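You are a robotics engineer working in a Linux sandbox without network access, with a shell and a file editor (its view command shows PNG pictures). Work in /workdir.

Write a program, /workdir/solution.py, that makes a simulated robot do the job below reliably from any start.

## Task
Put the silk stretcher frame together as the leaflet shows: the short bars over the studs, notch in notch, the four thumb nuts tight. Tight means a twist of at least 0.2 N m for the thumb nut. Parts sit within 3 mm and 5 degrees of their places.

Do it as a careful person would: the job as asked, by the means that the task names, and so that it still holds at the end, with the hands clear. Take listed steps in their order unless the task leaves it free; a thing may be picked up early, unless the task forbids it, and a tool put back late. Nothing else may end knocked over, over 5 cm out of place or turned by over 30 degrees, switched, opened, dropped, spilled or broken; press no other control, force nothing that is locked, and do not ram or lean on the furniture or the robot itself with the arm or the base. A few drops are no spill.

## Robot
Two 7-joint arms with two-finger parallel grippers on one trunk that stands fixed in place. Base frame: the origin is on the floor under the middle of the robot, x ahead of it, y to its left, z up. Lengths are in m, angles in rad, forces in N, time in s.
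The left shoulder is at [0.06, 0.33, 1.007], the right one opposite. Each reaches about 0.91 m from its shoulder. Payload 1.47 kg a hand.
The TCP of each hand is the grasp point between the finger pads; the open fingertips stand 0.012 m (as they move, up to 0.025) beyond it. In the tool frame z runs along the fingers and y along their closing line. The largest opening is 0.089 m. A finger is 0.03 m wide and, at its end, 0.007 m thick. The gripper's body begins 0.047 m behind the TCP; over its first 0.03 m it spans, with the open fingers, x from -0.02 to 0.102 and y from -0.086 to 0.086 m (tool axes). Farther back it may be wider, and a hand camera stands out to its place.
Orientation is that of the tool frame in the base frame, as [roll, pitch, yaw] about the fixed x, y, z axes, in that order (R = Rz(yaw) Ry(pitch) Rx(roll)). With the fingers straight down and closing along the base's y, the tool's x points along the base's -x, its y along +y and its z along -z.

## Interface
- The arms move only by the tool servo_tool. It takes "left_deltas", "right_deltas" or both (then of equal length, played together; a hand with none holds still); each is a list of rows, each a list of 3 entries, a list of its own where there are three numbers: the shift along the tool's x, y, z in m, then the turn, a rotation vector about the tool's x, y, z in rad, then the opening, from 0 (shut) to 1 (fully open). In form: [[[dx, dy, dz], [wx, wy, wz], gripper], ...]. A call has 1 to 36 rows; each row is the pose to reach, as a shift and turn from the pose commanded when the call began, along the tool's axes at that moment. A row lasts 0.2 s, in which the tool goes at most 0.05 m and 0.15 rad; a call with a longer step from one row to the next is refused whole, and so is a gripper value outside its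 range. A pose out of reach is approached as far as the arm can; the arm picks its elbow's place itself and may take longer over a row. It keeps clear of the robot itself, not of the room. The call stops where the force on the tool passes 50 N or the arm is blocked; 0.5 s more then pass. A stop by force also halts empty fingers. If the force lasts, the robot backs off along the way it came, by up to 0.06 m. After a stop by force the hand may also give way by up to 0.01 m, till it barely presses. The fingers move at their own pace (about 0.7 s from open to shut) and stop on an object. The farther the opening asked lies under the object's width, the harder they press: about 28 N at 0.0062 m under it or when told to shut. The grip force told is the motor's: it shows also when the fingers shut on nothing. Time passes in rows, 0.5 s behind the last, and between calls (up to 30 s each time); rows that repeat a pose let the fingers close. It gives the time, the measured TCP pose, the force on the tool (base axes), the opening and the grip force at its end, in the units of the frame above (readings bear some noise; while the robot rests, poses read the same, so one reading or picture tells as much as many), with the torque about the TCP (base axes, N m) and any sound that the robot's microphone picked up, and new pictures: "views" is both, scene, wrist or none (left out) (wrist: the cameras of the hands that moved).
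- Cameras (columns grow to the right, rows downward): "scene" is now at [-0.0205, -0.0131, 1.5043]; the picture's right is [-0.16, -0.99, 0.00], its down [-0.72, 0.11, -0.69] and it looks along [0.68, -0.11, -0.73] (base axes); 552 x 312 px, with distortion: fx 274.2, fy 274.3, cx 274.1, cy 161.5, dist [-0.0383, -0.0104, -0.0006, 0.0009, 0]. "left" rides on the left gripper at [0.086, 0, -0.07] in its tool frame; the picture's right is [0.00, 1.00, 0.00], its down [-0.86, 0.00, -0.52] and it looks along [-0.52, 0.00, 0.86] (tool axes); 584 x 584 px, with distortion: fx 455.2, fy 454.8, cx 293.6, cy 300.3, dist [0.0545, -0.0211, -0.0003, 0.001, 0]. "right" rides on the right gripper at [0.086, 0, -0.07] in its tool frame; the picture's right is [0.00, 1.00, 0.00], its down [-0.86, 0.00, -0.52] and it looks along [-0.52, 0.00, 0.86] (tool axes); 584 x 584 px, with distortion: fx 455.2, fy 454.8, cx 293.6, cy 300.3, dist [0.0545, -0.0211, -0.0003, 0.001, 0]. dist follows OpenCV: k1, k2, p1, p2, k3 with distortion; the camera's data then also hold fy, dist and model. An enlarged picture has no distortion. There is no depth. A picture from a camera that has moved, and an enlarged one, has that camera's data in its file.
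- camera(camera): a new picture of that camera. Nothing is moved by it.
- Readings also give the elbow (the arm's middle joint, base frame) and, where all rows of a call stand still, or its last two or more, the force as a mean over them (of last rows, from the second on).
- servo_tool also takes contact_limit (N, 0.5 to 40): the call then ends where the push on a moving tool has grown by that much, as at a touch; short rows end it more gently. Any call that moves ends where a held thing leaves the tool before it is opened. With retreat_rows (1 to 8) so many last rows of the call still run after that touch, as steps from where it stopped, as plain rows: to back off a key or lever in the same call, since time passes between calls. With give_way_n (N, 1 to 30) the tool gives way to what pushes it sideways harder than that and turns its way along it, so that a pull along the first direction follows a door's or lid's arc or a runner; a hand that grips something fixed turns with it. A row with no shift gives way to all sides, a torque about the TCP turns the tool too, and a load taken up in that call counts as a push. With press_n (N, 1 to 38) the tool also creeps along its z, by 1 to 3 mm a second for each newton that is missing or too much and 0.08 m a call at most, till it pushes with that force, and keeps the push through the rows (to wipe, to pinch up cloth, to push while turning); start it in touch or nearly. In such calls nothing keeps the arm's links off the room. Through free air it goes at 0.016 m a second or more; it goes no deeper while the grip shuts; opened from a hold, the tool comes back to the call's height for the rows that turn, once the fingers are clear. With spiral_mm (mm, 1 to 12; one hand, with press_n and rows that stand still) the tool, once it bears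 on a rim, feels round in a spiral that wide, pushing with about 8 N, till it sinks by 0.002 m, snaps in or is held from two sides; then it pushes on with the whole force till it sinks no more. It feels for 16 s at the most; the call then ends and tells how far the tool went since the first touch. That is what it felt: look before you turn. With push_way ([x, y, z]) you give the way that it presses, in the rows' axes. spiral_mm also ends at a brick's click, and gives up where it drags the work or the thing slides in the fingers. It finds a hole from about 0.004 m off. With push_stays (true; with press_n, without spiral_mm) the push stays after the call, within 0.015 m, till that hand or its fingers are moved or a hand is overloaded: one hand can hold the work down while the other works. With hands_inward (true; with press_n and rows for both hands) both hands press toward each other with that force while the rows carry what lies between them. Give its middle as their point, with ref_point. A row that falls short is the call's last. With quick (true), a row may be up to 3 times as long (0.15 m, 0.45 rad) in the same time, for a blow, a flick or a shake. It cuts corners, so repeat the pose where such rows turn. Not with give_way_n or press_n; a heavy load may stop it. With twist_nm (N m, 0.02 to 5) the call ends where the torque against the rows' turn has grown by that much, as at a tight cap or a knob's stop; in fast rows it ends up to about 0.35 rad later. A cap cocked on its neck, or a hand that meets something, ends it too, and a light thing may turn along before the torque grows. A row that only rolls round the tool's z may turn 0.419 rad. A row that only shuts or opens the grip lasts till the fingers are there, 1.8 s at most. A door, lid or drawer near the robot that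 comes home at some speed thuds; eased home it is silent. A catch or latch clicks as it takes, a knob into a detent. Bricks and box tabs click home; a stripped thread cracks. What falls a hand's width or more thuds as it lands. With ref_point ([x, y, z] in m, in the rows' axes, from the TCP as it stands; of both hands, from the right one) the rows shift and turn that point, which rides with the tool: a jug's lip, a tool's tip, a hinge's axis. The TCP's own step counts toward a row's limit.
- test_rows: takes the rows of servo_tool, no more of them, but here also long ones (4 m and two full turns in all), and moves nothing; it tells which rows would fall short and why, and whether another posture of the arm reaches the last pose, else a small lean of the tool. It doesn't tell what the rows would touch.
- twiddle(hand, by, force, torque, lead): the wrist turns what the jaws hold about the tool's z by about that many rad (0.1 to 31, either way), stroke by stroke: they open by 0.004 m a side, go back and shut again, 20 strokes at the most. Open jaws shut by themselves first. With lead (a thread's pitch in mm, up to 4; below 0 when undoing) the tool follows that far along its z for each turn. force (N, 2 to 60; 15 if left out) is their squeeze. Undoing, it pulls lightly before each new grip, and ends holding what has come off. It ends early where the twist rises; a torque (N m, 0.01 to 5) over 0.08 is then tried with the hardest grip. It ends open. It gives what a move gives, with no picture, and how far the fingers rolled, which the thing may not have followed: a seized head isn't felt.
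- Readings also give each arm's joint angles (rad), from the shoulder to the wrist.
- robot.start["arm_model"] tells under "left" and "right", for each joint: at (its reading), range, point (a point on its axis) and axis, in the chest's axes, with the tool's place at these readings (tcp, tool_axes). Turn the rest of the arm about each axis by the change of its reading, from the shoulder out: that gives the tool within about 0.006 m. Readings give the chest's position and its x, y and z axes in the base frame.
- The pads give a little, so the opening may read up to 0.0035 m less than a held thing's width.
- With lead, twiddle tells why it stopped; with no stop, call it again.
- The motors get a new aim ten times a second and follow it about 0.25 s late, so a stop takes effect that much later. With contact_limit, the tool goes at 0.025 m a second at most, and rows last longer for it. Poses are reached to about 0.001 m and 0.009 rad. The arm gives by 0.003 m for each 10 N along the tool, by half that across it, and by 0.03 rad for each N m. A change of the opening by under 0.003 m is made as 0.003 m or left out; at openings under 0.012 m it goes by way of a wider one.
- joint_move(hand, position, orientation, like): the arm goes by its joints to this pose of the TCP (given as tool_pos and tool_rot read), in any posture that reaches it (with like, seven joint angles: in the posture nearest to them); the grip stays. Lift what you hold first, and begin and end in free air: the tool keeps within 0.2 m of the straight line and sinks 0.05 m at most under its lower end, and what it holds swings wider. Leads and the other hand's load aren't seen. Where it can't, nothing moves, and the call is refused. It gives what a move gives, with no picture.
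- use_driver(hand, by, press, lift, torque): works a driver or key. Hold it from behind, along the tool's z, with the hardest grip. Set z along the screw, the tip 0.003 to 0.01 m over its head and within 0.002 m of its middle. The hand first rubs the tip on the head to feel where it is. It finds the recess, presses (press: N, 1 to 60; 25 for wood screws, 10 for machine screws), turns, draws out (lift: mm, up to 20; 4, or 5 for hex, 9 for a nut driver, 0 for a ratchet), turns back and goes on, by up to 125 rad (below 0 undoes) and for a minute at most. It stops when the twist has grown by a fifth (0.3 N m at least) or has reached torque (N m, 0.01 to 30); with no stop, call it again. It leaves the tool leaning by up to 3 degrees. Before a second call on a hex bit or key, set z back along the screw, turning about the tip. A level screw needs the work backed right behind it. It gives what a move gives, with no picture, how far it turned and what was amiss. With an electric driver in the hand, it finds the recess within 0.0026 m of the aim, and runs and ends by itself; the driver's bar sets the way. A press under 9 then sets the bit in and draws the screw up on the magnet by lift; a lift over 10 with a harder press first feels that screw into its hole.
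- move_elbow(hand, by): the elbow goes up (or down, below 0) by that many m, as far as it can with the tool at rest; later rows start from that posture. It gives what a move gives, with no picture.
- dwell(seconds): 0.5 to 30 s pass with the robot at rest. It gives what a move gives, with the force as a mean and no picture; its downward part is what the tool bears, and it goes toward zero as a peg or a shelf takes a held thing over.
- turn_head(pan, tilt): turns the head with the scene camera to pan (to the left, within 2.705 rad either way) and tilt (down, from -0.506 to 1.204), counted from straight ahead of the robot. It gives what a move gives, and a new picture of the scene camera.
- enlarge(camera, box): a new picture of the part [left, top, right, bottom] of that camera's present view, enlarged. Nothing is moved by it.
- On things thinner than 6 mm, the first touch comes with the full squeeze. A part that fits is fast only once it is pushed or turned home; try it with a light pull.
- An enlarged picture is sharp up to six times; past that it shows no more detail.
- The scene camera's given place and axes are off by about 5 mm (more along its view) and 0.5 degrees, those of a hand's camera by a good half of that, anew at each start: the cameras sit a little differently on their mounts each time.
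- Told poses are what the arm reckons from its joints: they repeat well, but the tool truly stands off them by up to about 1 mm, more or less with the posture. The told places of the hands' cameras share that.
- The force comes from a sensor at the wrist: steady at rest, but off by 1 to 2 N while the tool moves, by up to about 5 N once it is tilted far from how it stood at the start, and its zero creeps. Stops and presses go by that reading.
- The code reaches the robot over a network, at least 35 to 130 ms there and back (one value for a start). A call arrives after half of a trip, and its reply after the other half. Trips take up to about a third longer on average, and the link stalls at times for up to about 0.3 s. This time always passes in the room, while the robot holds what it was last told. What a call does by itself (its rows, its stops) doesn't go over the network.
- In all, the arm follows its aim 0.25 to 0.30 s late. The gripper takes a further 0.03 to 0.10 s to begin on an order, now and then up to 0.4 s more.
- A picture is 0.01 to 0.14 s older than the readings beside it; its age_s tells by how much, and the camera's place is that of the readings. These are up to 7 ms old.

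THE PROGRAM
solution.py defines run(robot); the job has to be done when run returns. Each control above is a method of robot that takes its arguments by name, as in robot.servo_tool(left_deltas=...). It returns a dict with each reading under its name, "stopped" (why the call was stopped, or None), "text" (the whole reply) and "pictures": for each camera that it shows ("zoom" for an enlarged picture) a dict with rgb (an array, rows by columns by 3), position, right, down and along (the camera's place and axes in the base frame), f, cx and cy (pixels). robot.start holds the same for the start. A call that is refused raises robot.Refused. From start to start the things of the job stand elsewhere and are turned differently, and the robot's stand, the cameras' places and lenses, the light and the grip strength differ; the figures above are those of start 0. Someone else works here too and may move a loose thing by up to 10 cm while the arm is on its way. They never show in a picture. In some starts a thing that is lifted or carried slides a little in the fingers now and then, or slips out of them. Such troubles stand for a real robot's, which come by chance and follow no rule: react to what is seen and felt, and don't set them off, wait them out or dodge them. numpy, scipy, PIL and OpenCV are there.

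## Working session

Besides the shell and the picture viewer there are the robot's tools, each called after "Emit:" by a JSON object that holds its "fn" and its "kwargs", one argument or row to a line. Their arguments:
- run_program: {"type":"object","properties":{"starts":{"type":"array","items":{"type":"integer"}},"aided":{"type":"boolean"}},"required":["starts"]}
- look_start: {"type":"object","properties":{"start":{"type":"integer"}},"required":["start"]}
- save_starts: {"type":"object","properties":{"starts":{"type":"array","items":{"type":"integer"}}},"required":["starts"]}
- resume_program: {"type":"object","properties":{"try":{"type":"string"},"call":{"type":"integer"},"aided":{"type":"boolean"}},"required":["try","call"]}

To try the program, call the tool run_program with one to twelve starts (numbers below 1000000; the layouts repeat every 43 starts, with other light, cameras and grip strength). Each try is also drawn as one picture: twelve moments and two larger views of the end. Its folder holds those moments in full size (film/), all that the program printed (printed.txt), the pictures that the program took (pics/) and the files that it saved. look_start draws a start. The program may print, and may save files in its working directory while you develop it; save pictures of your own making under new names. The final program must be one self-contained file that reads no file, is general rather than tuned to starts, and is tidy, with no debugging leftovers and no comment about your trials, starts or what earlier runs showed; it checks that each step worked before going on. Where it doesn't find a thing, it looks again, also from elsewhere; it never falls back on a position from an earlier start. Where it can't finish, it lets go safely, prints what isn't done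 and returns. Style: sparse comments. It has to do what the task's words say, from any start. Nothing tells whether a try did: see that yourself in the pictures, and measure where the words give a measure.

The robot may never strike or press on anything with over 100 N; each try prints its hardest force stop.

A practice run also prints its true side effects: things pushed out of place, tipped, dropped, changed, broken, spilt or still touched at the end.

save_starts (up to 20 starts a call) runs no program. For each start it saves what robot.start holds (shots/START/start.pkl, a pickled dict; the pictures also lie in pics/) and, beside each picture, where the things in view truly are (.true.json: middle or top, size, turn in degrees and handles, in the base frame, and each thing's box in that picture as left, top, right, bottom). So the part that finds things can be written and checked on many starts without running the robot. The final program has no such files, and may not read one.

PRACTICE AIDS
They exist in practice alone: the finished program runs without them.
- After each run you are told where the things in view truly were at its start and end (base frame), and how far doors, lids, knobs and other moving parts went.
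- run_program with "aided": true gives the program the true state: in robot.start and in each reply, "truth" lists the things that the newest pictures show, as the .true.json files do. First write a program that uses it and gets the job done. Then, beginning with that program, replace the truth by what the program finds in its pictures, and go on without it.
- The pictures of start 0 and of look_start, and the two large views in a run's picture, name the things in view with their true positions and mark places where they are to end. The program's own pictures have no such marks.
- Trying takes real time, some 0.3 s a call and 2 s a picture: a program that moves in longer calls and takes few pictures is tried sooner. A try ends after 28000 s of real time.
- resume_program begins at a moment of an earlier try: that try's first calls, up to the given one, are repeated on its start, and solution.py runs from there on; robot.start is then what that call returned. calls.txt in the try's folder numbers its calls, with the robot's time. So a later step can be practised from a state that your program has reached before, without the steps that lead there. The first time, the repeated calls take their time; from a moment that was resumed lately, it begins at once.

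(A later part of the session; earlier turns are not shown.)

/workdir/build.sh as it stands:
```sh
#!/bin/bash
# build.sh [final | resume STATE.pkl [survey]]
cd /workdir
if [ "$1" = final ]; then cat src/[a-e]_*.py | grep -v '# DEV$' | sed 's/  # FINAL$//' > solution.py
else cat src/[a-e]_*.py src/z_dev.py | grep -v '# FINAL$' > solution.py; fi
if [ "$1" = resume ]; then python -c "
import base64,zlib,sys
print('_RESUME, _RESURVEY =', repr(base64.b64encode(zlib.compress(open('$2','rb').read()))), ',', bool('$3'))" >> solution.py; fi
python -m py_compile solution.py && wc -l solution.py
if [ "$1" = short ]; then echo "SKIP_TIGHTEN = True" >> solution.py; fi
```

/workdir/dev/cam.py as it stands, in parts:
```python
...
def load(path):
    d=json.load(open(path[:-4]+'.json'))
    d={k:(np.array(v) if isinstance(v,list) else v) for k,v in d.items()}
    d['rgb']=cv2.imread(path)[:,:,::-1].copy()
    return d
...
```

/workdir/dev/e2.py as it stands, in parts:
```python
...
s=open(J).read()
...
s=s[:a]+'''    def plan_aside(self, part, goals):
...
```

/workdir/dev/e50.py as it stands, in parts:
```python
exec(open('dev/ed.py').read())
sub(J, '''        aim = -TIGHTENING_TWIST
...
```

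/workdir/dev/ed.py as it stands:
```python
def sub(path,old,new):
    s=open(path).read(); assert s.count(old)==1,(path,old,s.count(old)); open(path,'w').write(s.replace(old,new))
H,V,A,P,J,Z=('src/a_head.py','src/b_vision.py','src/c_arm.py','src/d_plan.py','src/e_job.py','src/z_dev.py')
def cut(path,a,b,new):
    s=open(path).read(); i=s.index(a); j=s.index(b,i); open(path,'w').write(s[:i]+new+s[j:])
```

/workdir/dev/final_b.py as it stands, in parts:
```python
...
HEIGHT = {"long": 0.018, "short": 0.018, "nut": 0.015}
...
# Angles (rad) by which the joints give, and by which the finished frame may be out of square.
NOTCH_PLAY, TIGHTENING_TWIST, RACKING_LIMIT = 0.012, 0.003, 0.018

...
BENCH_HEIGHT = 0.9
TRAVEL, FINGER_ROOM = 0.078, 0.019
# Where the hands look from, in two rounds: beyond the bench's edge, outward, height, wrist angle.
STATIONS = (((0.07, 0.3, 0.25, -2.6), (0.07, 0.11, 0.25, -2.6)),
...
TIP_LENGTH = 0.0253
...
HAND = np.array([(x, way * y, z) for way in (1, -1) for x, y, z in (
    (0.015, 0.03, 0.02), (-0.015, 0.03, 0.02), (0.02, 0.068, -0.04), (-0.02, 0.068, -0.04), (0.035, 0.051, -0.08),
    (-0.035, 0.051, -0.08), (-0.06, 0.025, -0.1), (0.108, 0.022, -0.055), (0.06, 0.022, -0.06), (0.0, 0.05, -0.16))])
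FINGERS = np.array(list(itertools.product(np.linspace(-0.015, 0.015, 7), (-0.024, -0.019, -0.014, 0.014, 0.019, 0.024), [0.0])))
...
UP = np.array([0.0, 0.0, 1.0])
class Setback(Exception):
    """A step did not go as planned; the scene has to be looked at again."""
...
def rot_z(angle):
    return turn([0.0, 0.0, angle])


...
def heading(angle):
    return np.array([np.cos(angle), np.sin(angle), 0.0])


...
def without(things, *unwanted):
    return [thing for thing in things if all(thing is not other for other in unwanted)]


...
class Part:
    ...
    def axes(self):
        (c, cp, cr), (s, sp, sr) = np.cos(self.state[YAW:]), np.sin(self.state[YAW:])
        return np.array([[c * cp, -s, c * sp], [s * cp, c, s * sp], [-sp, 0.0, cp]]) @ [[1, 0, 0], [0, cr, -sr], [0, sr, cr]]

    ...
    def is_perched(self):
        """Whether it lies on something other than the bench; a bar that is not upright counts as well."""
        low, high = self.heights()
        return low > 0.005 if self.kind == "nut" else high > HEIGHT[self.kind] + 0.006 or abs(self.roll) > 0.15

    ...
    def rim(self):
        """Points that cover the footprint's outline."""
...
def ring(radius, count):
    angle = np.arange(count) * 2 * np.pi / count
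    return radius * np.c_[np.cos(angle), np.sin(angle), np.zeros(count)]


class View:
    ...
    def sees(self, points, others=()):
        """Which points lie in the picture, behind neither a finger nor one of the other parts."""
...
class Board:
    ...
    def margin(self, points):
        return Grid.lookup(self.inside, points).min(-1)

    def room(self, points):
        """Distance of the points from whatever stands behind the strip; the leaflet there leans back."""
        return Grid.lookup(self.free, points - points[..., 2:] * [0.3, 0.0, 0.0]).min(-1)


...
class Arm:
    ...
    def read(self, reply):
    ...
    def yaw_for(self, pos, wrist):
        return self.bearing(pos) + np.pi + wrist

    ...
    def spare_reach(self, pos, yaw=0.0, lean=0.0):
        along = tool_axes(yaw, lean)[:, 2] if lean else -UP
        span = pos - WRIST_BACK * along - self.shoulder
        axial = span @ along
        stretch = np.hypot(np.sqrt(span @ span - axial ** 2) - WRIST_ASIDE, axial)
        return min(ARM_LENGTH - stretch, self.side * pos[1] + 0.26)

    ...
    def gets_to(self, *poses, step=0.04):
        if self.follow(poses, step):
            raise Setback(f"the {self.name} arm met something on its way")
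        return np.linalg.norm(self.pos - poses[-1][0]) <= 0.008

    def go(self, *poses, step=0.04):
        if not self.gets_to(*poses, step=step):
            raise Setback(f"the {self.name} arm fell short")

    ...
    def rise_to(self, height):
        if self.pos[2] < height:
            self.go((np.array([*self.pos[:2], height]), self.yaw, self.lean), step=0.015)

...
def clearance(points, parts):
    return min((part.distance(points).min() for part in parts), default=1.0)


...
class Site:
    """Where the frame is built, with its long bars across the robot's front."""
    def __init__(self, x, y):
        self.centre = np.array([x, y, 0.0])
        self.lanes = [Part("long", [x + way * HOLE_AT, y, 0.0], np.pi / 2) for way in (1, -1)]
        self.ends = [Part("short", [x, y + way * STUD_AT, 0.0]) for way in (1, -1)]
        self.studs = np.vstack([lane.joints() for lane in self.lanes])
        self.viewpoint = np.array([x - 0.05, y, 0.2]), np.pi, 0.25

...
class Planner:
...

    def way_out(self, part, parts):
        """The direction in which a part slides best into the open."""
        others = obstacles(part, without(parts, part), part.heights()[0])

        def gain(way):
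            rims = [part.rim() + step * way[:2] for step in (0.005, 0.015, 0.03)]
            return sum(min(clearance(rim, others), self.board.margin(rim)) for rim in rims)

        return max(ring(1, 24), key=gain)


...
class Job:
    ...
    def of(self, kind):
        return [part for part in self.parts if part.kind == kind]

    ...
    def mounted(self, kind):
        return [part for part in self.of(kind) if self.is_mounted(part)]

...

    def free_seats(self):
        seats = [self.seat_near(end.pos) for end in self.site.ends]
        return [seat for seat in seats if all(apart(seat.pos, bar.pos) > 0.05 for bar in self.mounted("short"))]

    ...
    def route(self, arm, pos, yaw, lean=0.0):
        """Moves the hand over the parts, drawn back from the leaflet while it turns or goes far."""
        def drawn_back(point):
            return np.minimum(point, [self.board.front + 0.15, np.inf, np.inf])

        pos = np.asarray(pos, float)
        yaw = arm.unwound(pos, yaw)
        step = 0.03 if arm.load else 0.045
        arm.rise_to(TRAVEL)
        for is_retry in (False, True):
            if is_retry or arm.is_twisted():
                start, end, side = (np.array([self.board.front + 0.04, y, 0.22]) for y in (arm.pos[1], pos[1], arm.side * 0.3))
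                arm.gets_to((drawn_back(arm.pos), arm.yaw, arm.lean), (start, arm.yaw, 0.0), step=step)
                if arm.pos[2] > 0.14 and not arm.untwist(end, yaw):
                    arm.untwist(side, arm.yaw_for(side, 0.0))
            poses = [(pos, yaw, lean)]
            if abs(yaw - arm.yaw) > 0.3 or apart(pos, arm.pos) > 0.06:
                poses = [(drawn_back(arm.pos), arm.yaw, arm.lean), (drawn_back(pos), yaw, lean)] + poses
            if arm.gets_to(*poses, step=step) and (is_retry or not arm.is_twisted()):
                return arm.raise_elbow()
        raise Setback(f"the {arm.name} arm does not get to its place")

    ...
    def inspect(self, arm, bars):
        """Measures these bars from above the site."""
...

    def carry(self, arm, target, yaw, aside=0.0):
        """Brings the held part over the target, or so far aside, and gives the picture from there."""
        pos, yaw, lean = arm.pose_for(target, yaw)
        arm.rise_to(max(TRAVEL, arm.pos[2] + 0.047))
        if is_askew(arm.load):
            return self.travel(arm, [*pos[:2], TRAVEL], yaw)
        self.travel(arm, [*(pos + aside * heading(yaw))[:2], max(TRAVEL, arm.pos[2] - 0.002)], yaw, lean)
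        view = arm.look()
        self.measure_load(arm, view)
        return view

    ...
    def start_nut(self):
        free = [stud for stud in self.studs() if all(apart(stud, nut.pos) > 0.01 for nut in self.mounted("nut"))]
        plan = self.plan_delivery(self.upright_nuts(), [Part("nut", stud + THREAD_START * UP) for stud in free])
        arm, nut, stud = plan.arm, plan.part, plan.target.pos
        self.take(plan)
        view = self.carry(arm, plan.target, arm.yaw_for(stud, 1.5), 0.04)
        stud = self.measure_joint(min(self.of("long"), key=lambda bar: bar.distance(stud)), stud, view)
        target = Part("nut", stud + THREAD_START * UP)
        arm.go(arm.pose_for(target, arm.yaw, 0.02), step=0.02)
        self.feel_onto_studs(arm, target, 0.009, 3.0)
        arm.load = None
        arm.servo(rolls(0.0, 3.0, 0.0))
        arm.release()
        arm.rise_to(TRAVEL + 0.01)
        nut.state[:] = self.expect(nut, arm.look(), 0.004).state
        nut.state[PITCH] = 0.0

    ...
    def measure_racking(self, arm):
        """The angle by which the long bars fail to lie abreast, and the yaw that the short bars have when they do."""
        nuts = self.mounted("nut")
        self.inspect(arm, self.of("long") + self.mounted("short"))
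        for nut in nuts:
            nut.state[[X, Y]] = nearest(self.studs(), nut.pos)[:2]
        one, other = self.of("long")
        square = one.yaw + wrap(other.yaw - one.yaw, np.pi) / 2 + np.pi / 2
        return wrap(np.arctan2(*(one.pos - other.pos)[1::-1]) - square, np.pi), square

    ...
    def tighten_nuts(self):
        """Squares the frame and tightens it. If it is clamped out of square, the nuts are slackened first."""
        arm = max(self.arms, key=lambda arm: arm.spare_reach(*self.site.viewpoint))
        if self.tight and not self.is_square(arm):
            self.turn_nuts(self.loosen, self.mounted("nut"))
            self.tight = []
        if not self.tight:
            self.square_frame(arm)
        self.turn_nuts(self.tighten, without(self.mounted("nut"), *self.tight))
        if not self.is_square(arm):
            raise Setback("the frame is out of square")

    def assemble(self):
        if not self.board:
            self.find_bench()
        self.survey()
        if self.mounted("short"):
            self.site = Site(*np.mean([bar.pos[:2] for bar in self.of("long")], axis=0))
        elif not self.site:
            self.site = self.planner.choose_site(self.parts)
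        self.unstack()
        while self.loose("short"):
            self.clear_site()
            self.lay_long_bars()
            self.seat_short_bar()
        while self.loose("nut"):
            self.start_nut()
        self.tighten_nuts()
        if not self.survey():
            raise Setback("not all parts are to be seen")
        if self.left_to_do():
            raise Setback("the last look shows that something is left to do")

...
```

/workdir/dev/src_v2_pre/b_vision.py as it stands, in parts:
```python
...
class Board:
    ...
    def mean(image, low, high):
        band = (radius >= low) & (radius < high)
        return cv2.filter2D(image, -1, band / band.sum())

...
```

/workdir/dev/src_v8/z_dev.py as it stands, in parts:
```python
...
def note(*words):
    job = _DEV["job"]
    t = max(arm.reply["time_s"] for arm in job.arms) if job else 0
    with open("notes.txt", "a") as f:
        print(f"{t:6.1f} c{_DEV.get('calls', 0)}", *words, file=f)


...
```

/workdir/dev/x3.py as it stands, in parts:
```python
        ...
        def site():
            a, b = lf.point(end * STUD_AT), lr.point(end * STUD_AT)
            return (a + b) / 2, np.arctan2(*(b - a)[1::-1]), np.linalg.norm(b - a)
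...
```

View /workdir/dev/m.png

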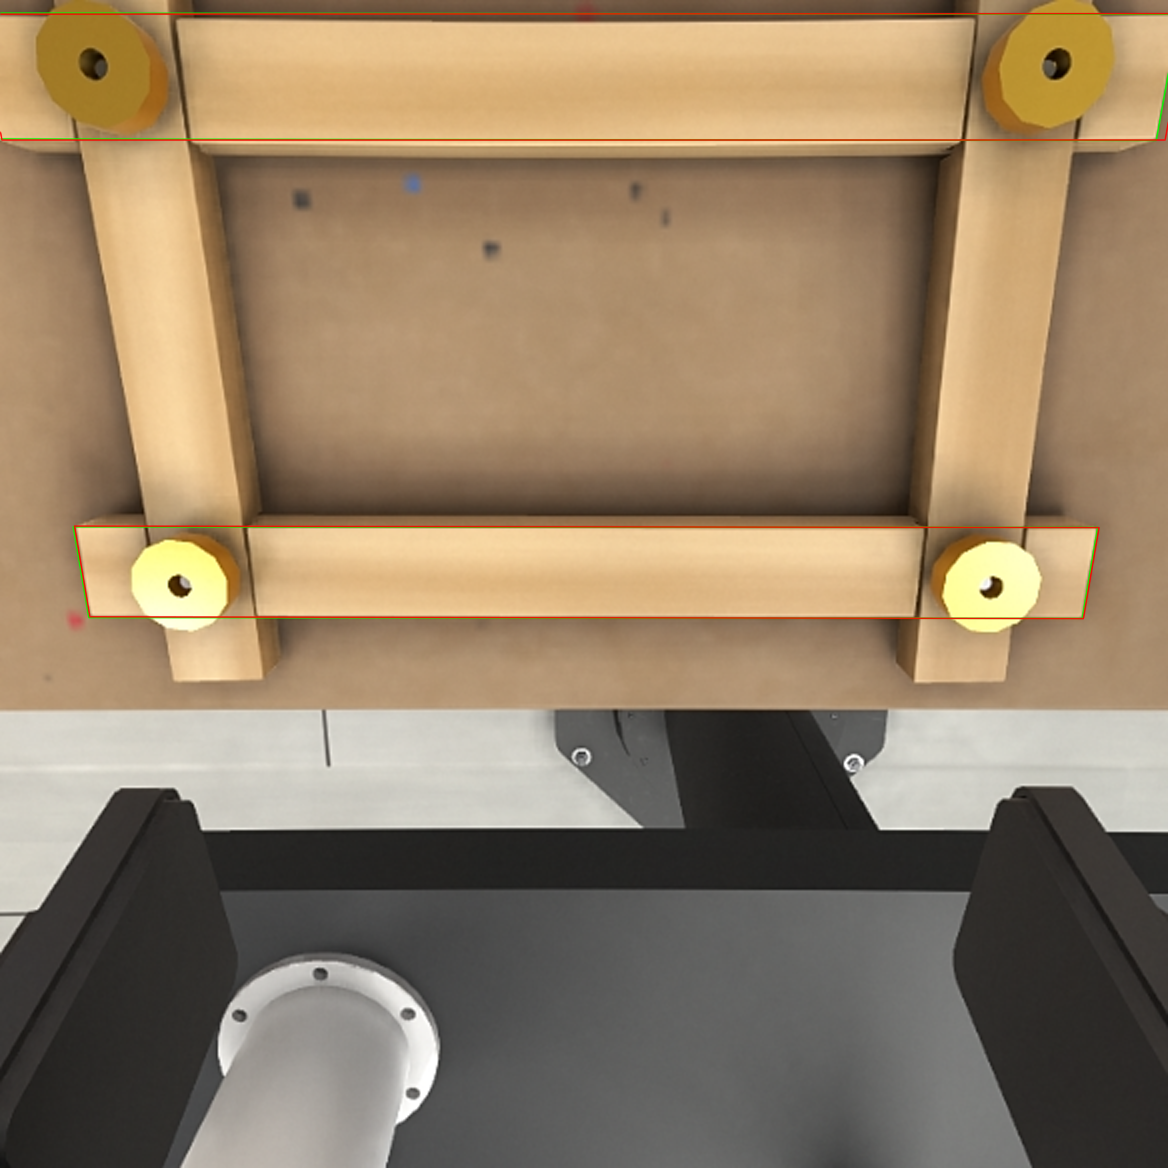

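```bash
cd /workdir; grep -h twisted runs/04[37]_*/notes.txt | grep -v untwisted | awk '{print $(NF-1), $NF}' | sort | uniq -c
cat > dev/e51.py <<'EOF'
exec(open('dev/ed.py').read())
sub(H, 'TRAVEL, FINGER_ROOM = 0.078, 0.019\n', 'TRAVEL, FINGER_ROOM, EDGE_ROOM = 0.078, 0.019, 0.075\n')
sub(H, 'RACKING_LIMIT = 0.012, 0.003, 0.018', 'RACKING_LIMIT = 0.012, 0.003, 0.017')
sub(P, 'self.viewpoint = np.array([x - 0.05, y, 0.2]), np.pi, 0.25', 'self.viewpoint = np.array([x - 0.05, y, 0.215]), np.pi, 0.4')
sub(P, '''    def way_out(self, part, parts):
''', '''    def safety(self, point):
        """How far from the bench's edges a part would land that fell here, as far as that matters."""
        return min(self.board.margin(point[None]), EDGE_ROOM)

    def way_in(self, arm, parts):
        """The level shift, clear of everything, that best takes the held part away from the bench's edges."""
        def leeway(shift):
            pos = arm.pos + shift
            return np.minimum(0.008, [clearance(outline + shift[:2], others), self.board.room(pos + HAND @ arm.axes.T),
                                      arm.spare_reach(pos + 0.05 * UP, arm.yaw, arm.lean)])

        others, tips = without(parts, arm.load), arm.pos + TIP_LENGTH * arm.axes[:, 2] + FINGERS @ rot_z(arm.yaw).T
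        outline = np.vstack([arm.load.rim(), tips[:, :2]])
        shifts, least = [np.zeros(3)], leeway(np.zeros(3))
        for way in ring(1, 16):
            shifts += itertools.takewhile(lambda shift: (leeway(shift) >= least).all(), np.outer(np.arange(1, 12), 0.005 * way))
        return max(shifts, key=lambda shift: self.safety(arm.load.middle + shift) - 0.3 * np.linalg.norm(shift))

    def way_out(self, part, parts):
''')
sub(J, '''        """Moves the hand over the parts, drawn back from the leaflet while it turns or goes far."""
        def drawn_back(point):
            return np.minimum(point, [self.board.front + 0.15, np.inf, np.inf])
''', '''        """Moves the hand over the parts. While it turns or goes far it keeps off the leaflet, and a load off the edge."""
        def on_track(point):
            inner = np.maximum(point, [self.board.front + 0.1, -np.inf, -np.inf])
            point = inner if arm.load and arm.spare_reach(inner) > 0.02 else point
            return np.minimum(point, [self.board.front + 0.15, np.inf, np.inf])
''')
sub(J, 'arm.gets_to((drawn_back(arm.pos), arm.yaw, arm.lean), (start,', 'arm.gets_to((on_track(arm.pos), arm.yaw, arm.lean), (start,')
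sub(J, '[(drawn_back(arm.pos), arm.yaw, arm.lean), (drawn_back(pos), yaw, lean)]', '[(on_track(arm.pos), arm.yaw, arm.lean), (on_track(pos), yaw, lean)]')
sub(J, '''    def carry(self, arm, target, yaw, aside=0.0):
''', '''    def lift(self, arm):
        """A part that lies near an edge is brought in from it before it goes up."""
        height, shift = max(TRAVEL, arm.pos[2] + 0.047), self.planner.way_in(arm, self.parts)
        if np.linalg.norm(shift) > 0.007 and not arm.load.is_perched():
            note("inward", arm.load.kind, arm.load.middle * 1e3, shift * 1e3, f"{self.planner.safety(arm.load.middle):.3f} -> {self.planner.safety(arm.load.middle + shift):.3f}")  # DEV
            low = arm.pos + 0.004 * UP
            arm.go((low, arm.yaw, arm.lean), (low + shift, arm.yaw, arm.lean), step=0.01)
        arm.rise_to(height)

    def carry(self, arm, target, yaw, aside=0.0):
''')
sub(J, '        arm.rise_to(max(TRAVEL, arm.pos[2] + 0.047))\n', '        self.lift(arm)\n')
sub(J, '''        view = self.carry(arm, plan.target, arm.yaw_for(stud, 1.5), 0.04)
''', '''        yaw = max((arm.yaw_for(stud, wrist) for wrist in (1.5, 2.3)), key=lambda yaw: self.planner.safety(stud + 0.04 * heading(yaw)))
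        view = self.carry(arm, plan.target, yaw, 0.04)
''')
sub(J, '''        self.inspect(arm, self.of("long") + self.mounted("short"))
        for nut in nuts:
''', '''        view = self.inspect(arm, self.of("long") + self.mounted("short"))
        for bar in self.of("long"):
            if not view.sees(np.array([bar.point(way * 0.156, 0.0, HEIGHT["long"]) for way in (1, -1)])).any():
                raise Setback("the ends of a long bar are out of sight")
        for nut in nuts:
''')
sub(J, '''    def free_seats(self):
''', '''    def frame_site(self):
        return Site(*np.mean([bar.pos[:2] for bar in self.of("long")], axis=0))

    def free_seats(self):
''')
sub(J, '''            self.site = Site(*np.mean([bar.pos[:2] for bar in self.of("long")], axis=0))
''', '''            self.site = self.frame_site()
''')
sub(J, '''        arm = max(self.arms, key=lambda arm: arm.spare_reach(*self.site.viewpoint))
''', '''        self.site = self.frame_site()
        arm = max(self.arms, key=lambda arm: arm.spare_reach(*self.site.viewpoint))
''')
EOF
python dev/e51.py; ./build.sh; grep -n "viewpoint" src/*.py | cut -c1-170
python - <<'EOF'
exec(open('/workdir/dev/final_b.py').read())
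class A(Arm):
    def __init__(s,side): s.side=side; s.shoulder=np.array([0.06,0.33*side,0.107])
for x in (0.42,0.5,0.57,0.6):
    print(x,[[round(A(sd).spare_reach(np.array([x-0.05,y,h]),np.pi,l),3) for h,l in((0.2,0.25),(0.215,0.4))] for y,sd in((0,1),(-0.1,1),(-0.2,1),(0.3,1))])
EOF
```

```text
     13 False False
     53 True False
2076 solution.py
src/d_plan.py:47:        self.viewpoint = np.array([x - 0.05, y, 0.215]), np.pi, 0.4
src/d_plan.py:77:        if reach < 0.01 or min(arm.spare_reach(*site.viewpoint) for arm in self.arms) < 0.005:
src/e_job.py:258:        self.travel(arm, *self.site.viewpoint)
src/e_job.py:656:        arm = max(self.arms, key=lambda arm: arm.spare_reach(*self.site.viewpoint))
0.42 [[np.float64(0.183), np.float64(0.199)], [np.float64(0.119), np.float64(0.132)], [np.float64(0.045), np.float64(0.057)], [np.float64(0.289), np.float64(0.31)]]
0.5 [[np.float64(0.145), np.float64(0.165)], [np.float64(0.083), np.float64(0.101)], [np.float64(0.013), np.float64(0.029)], [np.float64(0.244), np.float64(0.269)]]
0.57 [[np.float64(0.104), np.float64(0.127)], [np.float64(0.046), np.float64(0.067)], [np.float64(-0.021), np.float64(-0.002)], [np.float64(0.196), np.float64(0.224)]]
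0.6 [[np.float64(0.085), np.float64(0.109)], [np.float64(0.028), np.float64(0.05)], [np.float64(-0.037), np.float64(-0.018)], [np.float64(0.174), np.float64(0.203)]]
```

Emit:
{"fn": "run_program", "kwargs": {
  "starts": [5035,5056,6061,6032,6034,6054,6029,6023,6028,6030,6037,6040]
}}

```text
start 5035: the program ran to its end; ended at 874 s after 406 calls; force stops 0; side effects: none; picture: runs/051_start5035/film.png
truly, at the start (base frame, m): long frame bar middle [0.515, -0.18, 0.914], turned -90.0 degrees; long frame bar middle [0.408, -0.193, 0.914], turned 111.0 degrees; short frame bar middle [0.545, 0.132, 0.909], turned 88.0 degrees; short frame bar middle [0.479, -0.434, 0.909], turned 24.0 degrees; thumb nut middle [0.421, 0.081, 0.907], turned 9.0 degrees; thumb nut middle [0.321, -0.475, 0.907], turned -37.0 degrees; thumb nut middle [0.559, -0.071, 0.907], turned 1.0 degrees; thumb nut middle [0.316, -0.419, 0.907], turned -73.0 degrees; frame leaflet middle [0.699, -0.25, 1.02], turned -90.0 degrees
truly, at the end (base frame, m): long frame bar middle [0.485, -0.138, 0.914], turned -90.0 degrees; long frame bar middle [0.355, -0.14, 0.914], turned 90.0 degrees; short frame bar middle [0.419, -0.024, 0.909], turned -180.0 degrees; short frame bar middle [0.42, -0.254, 0.909], turned 1.0 degrees; thumb nut middle [0.485, -0.023, 0.925], turned 77.0 degrees; thumb nut middle [0.355, -0.255, 0.925], turned 83.0 degrees; thumb nut middle [0.355, -0.025, 0.925], turned -30.0 degrees; thumb nut middle [0.486, -0.253, 0.925], turned 25.0 degrees
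Setback: the short bar slipped out of the fingers.
The frame is together and its four thumb nuts are tight.

start 5056: the program ran to its end; ended at 858 s after 383 calls; force stops 0; side effects: none; picture: runs/051_start5056/film.png
truly, at the start (base frame, m): long frame bar middle [0.563, -0.152, 0.914], turned -93.0 degrees; long frame bar middle [0.49, -0.101, 0.914], turned -99.0 degrees; short frame bar middle [0.423, 0.196, 0.909], turned -79.0 degrees; short frame bar middle [0.507, -0.34, 0.909], turned 5.0 degrees; thumb nut middle [0.416, -0.005, 0.907], turned 100.0 degrees; thumb nut middle [0.476, -0.421, 0.907], turned -11.0 degrees; thumb nut middle [0.594, 0.194, 0.907], turned -129.0 degrees; thumb nut middle [0.391, -0.173, 0.907], turned -115.0 degrees; frame leaflet middle [0.749, -0.2, 1.02], turned -90.0 degrees
truly, at the end (base frame, m): long frame bar middle [0.393, 0.18, 0.914], turned -90.0 degrees; long frame bar middle [0.523, 0.181, 0.914], turned -90.0 degrees; short frame bar middle [0.458, 0.295, 0.909], turned 0.0 degrees; short frame bar middle [0.459, 0.066, 0.909], turned 1.0 degrees; thumb nut middle [0.392, 0.295, 0.925], turned -97.0 degrees; thumb nut middle [0.523, 0.066, 0.925], turned 123.0 degrees; thumb nut middle [0.523, 0.296, 0.925], turned 96.0 degrees; thumb nut middle [0.393, 0.065, 0.925], turned -15.0 degrees
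The frame is together and its four thumb nuts are tight.

start 6061: the program ran to its end; ended at 941 s after 433 calls; force stops 0; side effects: none; picture: runs/051_start6061/film.png
truly, at the start (base frame, m): long frame bar middle [0.552, -0.122, 0.914], turned -89.0 degrees; long frame bar middle [0.476, -0.129, 0.914], turned -94.0 degrees; short frame bar middle [0.32, 0.121, 0.909], turned -98.0 degrees; short frame bar middle [0.396, -0.178, 0.909], turned -96.0 degrees; thumb nut middle [0.341, -0.036, 0.907], turned 68.0 degrees; thumb nut middle [0.392, -0.333, 0.907], turned -45.0 degrees; thumb nut middle [0.434, 0.074, 0.907], turned 22.0 degrees; thumb nut middle [0.329, -0.392, 0.907], turned -2.0 degrees; frame leaflet middle [0.699, -0.2, 1.02], turned -90.0 degrees
truly, at the end (base frame, m): long frame bar middle [0.484, -0.151, 0.914], turned -91.0 degrees; long frame bar middle [0.355, -0.148, 0.914], turned -91.0 degrees; short frame bar middle [0.417, -0.264, 0.909], turned 179.0 degrees; short frame bar middle [0.422, -0.035, 0.909], turned -1.0 degrees; thumb nut middle [0.487, -0.036, 0.925], turned 151.0 degrees; thumb nut middle [0.481, -0.266, 0.925], turned 38.0 degrees; thumb nut middle [0.357, -0.033, 0.925], turned 127.0 degrees; thumb nut middle [0.352, -0.263, 0.925], turned 149.0 degrees
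Setback: the thumb nut slipped out of the fingers.
Setback: the short bar slipped out of the fingers.
The frame is together and its four thumb nuts are tight.

start 6032: the program ran to its end; ended at 1011 s after 449 calls; force stops 0; side effects: none; picture: runs/051_start6032/film.png
truly, at the start (base frame, m): long frame bar middle [0.529, -0.154, 0.914], turned -90.0 degrees; long frame bar middle [0.435, -0.179, 0.914], turned -86.0 degrees; short frame bar middle [0.36, 0.011, 0.909], turned -101.0 degrees; short frame bar middle [0.481, -0.385, 0.909], turned 6.0 degrees; thumb nut middle [0.316, -0.214, 0.907], turned 53.0 degrees; thumb nut middle [0.351, -0.464, 0.907], turned -42.0 degrees; thumb nut middle [0.432, 0.037, 0.907], turned -123.0 degrees; thumb nut middle [0.339, -0.276, 0.907], turned -52.0 degrees; frame leaflet middle [0.699, -0.25, 1.02], turned -90.0 degrees
truly, at the end (base frame, m): long frame bar middle [0.354, 0.231, 0.914], turned -90.0 degrees; long frame bar middle [0.484, 0.231, 0.914], turned -90.0 degrees; short frame bar middle [0.419, 0.346, 0.909], turned 0.0 degrees; short frame bar middle [0.418, 0.116, 0.909], turned 0.0 degrees; thumb nut middle [0.354, 0.346, 0.925], turned -121.0 degrees; thumb nut middle [0.354, 0.116, 0.925], turned 121.0 degrees; thumb nut middle [0.484, 0.346, 0.925], turned 14.0 degrees; thumb nut middle [0.483, 0.116, 0.925], turned 58.0 degrees
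Setback: the short bar slipped out of the fingers.
Setback: the long bar slipped out of the fingers.
Setback: a short bar is not where it should be.
Setback: the short bar slipped out of the fingers.
The frame is together and its four thumb nuts are tight.

start 6034: the program ran to its end; ended at 856 s after 397 calls; force stops 0; side effects: none; picture: runs/051_start6034/film.png
truly, at the start (base frame, m): long frame bar middle [0.573, -0.195, 0.914], turned -95.0 degrees; long frame bar middle [0.505, -0.303, 0.914], turned -89.0 degrees; short frame bar middle [0.415, -0.085, 0.909], turned 63.0 degrees; short frame bar middle [0.515, -0.502, 0.909], turned -12.0 degrees; thumb nut middle [0.506, 0.06, 0.907], turned 98.0 degrees; thumb nut middle [0.371, -0.497, 0.907], turned -26.0 degrees; thumb nut middle [0.587, 0.148, 0.907], turned 91.0 degrees; thumb nut middle [0.409, -0.395, 0.907], turned -177.0 degrees; frame leaflet middle [0.749, -0.3, 1.02], turned -90.0 degrees
truly, at the end (base frame, m): long frame bar middle [0.406, -0.13, 0.914], turned -91.0 degrees; long frame bar middle [0.536, -0.131, 0.914], turned -91.0 degrees; short frame bar middle [0.472, -0.015, 0.909], turned 179.0 degrees; short frame bar middle [0.47, -0.245, 0.909], turned 0.0 degrees; thumb nut middle [0.538, -0.016, 0.925], turned 168.0 degrees; thumb nut middle [0.535, -0.246, 0.925], turned 98.0 degrees; thumb nut middle [0.408, -0.015, 0.925], turned -33.0 degrees; thumb nut middle [0.405, -0.245, 0.925], turned -24.0 degrees
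Setback: the long bar slipped out of the fingers.
The frame is together and its four thumb nuts are tight.

start 6054: the program ran to its end; ended at 870 s after 386 calls; force stops 0; side effects: none; picture: runs/051_start6054/film.png
truly, at the start (base frame, m): long frame bar middle [0.467, -0.217, 0.914], turned -86.0 degrees; long frame bar middle [0.569, -0.137, 0.914], turned -90.0 degrees; short frame bar middle [0.631, -0.089, 0.909], turned -93.0 degrees; short frame bar middle [0.547, -0.461, 0.909], turned -5.0 degrees; thumb nut middle [0.52, 0.073, 0.907], turned -110.0 degrees; thumb nut middle [0.765, -0.53, 0.907], turned 58.0 degrees; thumb nut middle [0.618, 0.136, 0.907], turned -74.0 degrees; thumb nut middle [0.646, -0.328, 0.907], turned -128.0 degrees
truly, at the end (base frame, m): long frame bar middle [0.456, -0.119, 0.914], turned -90.0 degrees; long frame bar middle [0.587, -0.121, 0.914], turned -90.0 degrees; short frame bar middle [0.522, -0.005, 0.909], turned -1.0 degrees; short frame bar middle [0.521, -0.235, 0.909], turned -1.0 degrees; thumb nut middle [0.586, -0.236, 0.925], turned -70.0 degrees; thumb nut middle [0.457, -0.004, 0.925], turned -167.0 degrees; thumb nut middle [0.588, -0.006, 0.925], turned 31.0 degrees; thumb nut middle [0.455, -0.234, 0.925], turned -140.0 degrees
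The frame is together and its four thumb nuts are tight.

start 6029: the program ran to its end; ended at 1058 s after 466 calls; force stops 0; side effects: none; picture: runs/051_start6029/film.png
truly, at the start (base frame, m): long frame bar middle [0.513, -0.107, 0.914], turned -87.0 degrees; long frame bar middle [0.331, -0.112, 0.914], turned 91.0 degrees; short frame bar middle [0.425, 0.104, 0.909], turned 6.0 degrees; short frame bar middle [0.484, -0.361, 0.909], turned 172.0 degrees; thumb nut middle [0.454, -0.156, 0.907], turned 157.0 degrees; thumb nut middle [0.455, -0.42, 0.907], turned 82.0 degrees; thumb nut middle [0.407, -0.034, 0.907], turned -139.0 degrees; thumb nut middle [0.456, -0.293, 0.907], turned -98.0 degrees; frame leaflet middle [0.699, -0.2, 1.02], turned -90.0 degrees
truly, at the end (base frame, m): long frame bar middle [0.478, 0.149, 0.914], turned -91.0 degrees; long frame bar middle [0.348, 0.151, 0.914], turned 89.0 degrees; short frame bar middle [0.415, 0.265, 0.909], turned -1.0 degrees; short frame bar middle [0.411, 0.035, 0.909], turned 180.0 degrees; thumb nut middle [0.48, 0.264, 0.925], turned 92.0 degrees; thumb nut middle [0.476, 0.034, 0.925], turned -138.0 degrees; thumb nut middle [0.35, 0.266, 0.925], turned 11.0 degrees; thumb nut middle [0.345, 0.036, 0.925], turned 20.0 degrees
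Setback: the long bar slipped out of the fingers.
Setback: a long bar is not where it should be.
Setback: the short bar slipped out of the fingers.
Setback: the thumb nut slipped out of the fingers.
The frame is together and its four thumb nuts are tight.

start 6023: the program ran to its end; ended at 1493 s after 789 calls; force stops 0; side effects: none; picture: runs/051_start6023/film.png
truly, at the start (base frame, m): long frame bar middle [0.658, -0.218, 0.914], turned -85.0 degrees; long frame bar middle [0.587, -0.176, 0.914], turned -89.0 degrees; short frame bar middle [0.517, 0.118, 0.909], turned -75.0 degrees; short frame bar middle [0.641, -0.452, 0.909], turned 22.0 degrees; thumb nut middle [0.493, -0.106, 0.907], turned -16.0 degrees; thumb nut middle [0.496, -0.232, 0.907], turned 80.0 degrees; thumb nut middle [0.667, 0.002, 0.907], turned 70.0 degrees; thumb nut middle [0.485, -0.331, 0.907], turned 133.0 degrees
truly, at the end (base frame, m): long frame bar middle [0.633, 0.0, 0.914], turned -90.0 degrees; long frame bar middle [0.503, -0.001, 0.914], turned -90.0 degrees; short frame bar middle [0.568, 0.115, 0.909], turned 1.0 degrees; short frame bar middle [0.568, -0.115, 0.909], turned 1.0 degrees; thumb nut middle [0.502, -0.116, 0.925], turned 25.0 degrees; thumb nut middle [0.503, 0.114, 0.925], turned -170.0 degrees; thumb nut middle [0.633, 0.115, 0.925], turned -171.0 degrees; thumb nut middle [0.633, -0.115, 0.925], turned -127.0 degrees
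Setback: the thumb nut slipped out of the fingers.
Setback: the frame is out of square.
Setback: the frame is out of square.
The frame is together and its four thumb nuts are tight.

start 6028: the program ran to its end; ended at 798 s after 360 calls; force stops 0; side effects: none; picture: runs/051_start6028/film.png
truly, at the start (base frame, m): long frame bar middle [0.564, -0.176, 0.914], turned -97.0 degrees; long frame bar middle [0.464, -0.206, 0.914], turned -83.0 degrees; short frame bar middle [0.525, 0.08, 0.909], turned -139.0 degrees; short frame bar middle [0.535, -0.437, 0.909], turned -4.0 degrees; thumb nut middle [0.404, -0.014, 0.907], turned 152.0 degrees; thumb nut middle [0.387, -0.253, 0.907], turned -26.0 degrees; thumb nut middle [0.537, 0.191, 0.907], turned 136.0 degrees; thumb nut middle [0.365, -0.432, 0.907], turned 113.0 degrees; frame leaflet middle [0.749, -0.25, 1.02], turned -90.0 degrees
truly, at the end (base frame, m): long frame bar middle [0.535, -0.201, 0.914], turned -91.0 degrees; long frame bar middle [0.406, -0.199, 0.914], turned -91.0 degrees; short frame bar middle [0.472, -0.085, 0.909], turned 180.0 degrees; short frame bar middle [0.469, -0.315, 0.909], turned 0.0 degrees; thumb nut middle [0.404, -0.314, 0.925], turned -168.0 degrees; thumb nut middle [0.407, -0.084, 0.925], turned 96.0 degrees; thumb nut middle [0.537, -0.086, 0.925], turned -166.0 degrees; thumb nut middle [0.534, -0.316, 0.925], turned -156.0 degrees
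The frame is together and its four thumb nuts are tight.

start 6030: the program ran to its end; ended at 962 s after 443 calls; force stops 0; side effects: none; picture: runs/051_start6030/film.png
truly, at the start (base frame, m): long frame bar middle [0.522, -0.13, 0.914], turned -94.0 degrees; long frame bar middle [0.411, -0.148, 0.914], turned -88.0 degrees; short frame bar middle [0.448, 0.076, 0.909], turned -8.0 degrees; short frame bar middle [0.436, -0.345, 0.909], turned 8.0 degrees; thumb nut middle [0.455, 0.139, 0.907], turned 101.0 degrees; thumb nut middle [0.462, -0.038, 0.907], turned -75.0 degrees; thumb nut middle [0.342, 0.175, 0.907], turned 131.0 degrees; thumb nut middle [0.632, -0.41, 0.907], turned 180.0 degrees; frame leaflet middle [0.699, -0.2, 1.02], turned -90.0 degrees
truly, at the end (base frame, m): long frame bar middle [0.357, -0.119, 0.914], turned -90.0 degrees; long frame bar middle [0.486, -0.119, 0.914], turned -90.0 degrees; short frame bar middle [0.422, -0.004, 0.909], turned 0.0 degrees; short frame bar middle [0.421, -0.234, 0.909], turned 0.0 degrees; thumb nut middle [0.487, -0.004, 0.925], turned -162.0 degrees; thumb nut middle [0.357, -0.004, 0.925], turned 53.0 degrees; thumb nut middle [0.485, -0.234, 0.925], turned 157.0 degrees; thumb nut middle [0.356, -0.234, 0.925], turned 52.0 degrees
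Setback: the short bar slipped out of the fingers.
Setback: the thumb nut slipped out of the fingers.
Setback: the thumb nut slipped out of the fingers.
The frame is together and its four thumb nuts are tight.

start 6037: the program ran to its end; ended at 924 s after 434 calls; force stops 0; side effects: none; picture: runs/051_start6037/film.png
truly, at the start (base frame, m): long frame bar middle [0.617, -0.265, 0.914], turned -83.0 degrees; long frame bar middle [0.55, -0.23, 0.914], turned -90.0 degrees; short frame bar middle [0.609, 0.087, 0.909], turned 100.0 degrees; short frame bar middle [0.529, -0.475, 0.909], turned 9.0 degrees; thumb nut middle [0.532, 0.163, 0.907], turned 127.0 degrees; thumb nut middle [0.46, -0.328, 0.907], turned -26.0 degrees; thumb nut middle [0.495, -0.134, 0.907], turned -39.0 degrees
truly, at the end (base frame, m): long frame bar middle [0.582, -0.025, 0.914], turned -92.0 degrees; long frame bar middle [0.453, -0.02, 0.914], turned -92.0 degrees; short frame bar middle [0.522, 0.092, 0.909], turned 178.0 degrees; short frame bar middle [0.513, -0.137, 0.909], turned -2.0 degrees; thumb nut middle [0.457, 0.095, 0.925], turned -128.0 degrees; thumb nut middle [0.578, -0.14, 0.925], turned 73.0 degrees; thumb nut middle [0.586, 0.09, 0.925], turned 43.0 degrees; thumb nut middle [0.448, -0.135, 0.925], turned 159.0 degrees
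Setback: a thumb nut is not where it should be.
Setback: a thumb nut is not where it should be.
The frame is together and its four thumb nuts are tight.

start 6040: the program ran to its end; ended at 882 s after 384 calls; force stops 0; side effects: none; picture: runs/051_start6040/film.png
truly, at the start (base frame, m): long frame bar middle [0.506, -0.039, 0.914], turned -92.0 degrees; long frame bar middle [0.445, -0.063, 0.914], turned -92.0 degrees; short frame bar middle [0.381, 0.247, 0.909], turned -94.0 degrees; short frame bar middle [0.441, -0.266, 0.909], turned 8.0 degrees; thumb nut middle [0.444, 0.134, 0.907], turned 76.0 degrees; thumb nut middle [0.523, -0.361, 0.907], turned -165.0 degrees; thumb nut middle [0.349, -0.017, 0.907], turned 40.0 degrees; thumb nut middle [0.375, -0.193, 0.907], turned -160.0 degrees; frame leaflet middle [0.699, -0.15, 1.02], turned -90.0 degrees
truly, at the end (base frame, m): long frame bar middle [0.486, -0.049, 0.914], turned -90.0 degrees; long frame bar middle [0.356, -0.049, 0.914], turned -90.0 degrees; short frame bar middle [0.421, 0.066, 0.909], turned 0.0 degrees; short frame bar middle [0.42, -0.164, 0.909], turned 0.0 degrees; thumb nut middle [0.486, 0.066, 0.925], turned 159.0 degrees; thumb nut middle [0.485, -0.164, 0.925], turned 75.0 degrees; thumb nut middle [0.357, 0.066, 0.925], turned 150.0 degrees; thumb nut middle [0.355, -0.164, 0.925], turned -86.0 degrees
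Setback: the thumb nut slipped out of the fingers.
The frame is together and its four thumb nuts are tight.
```

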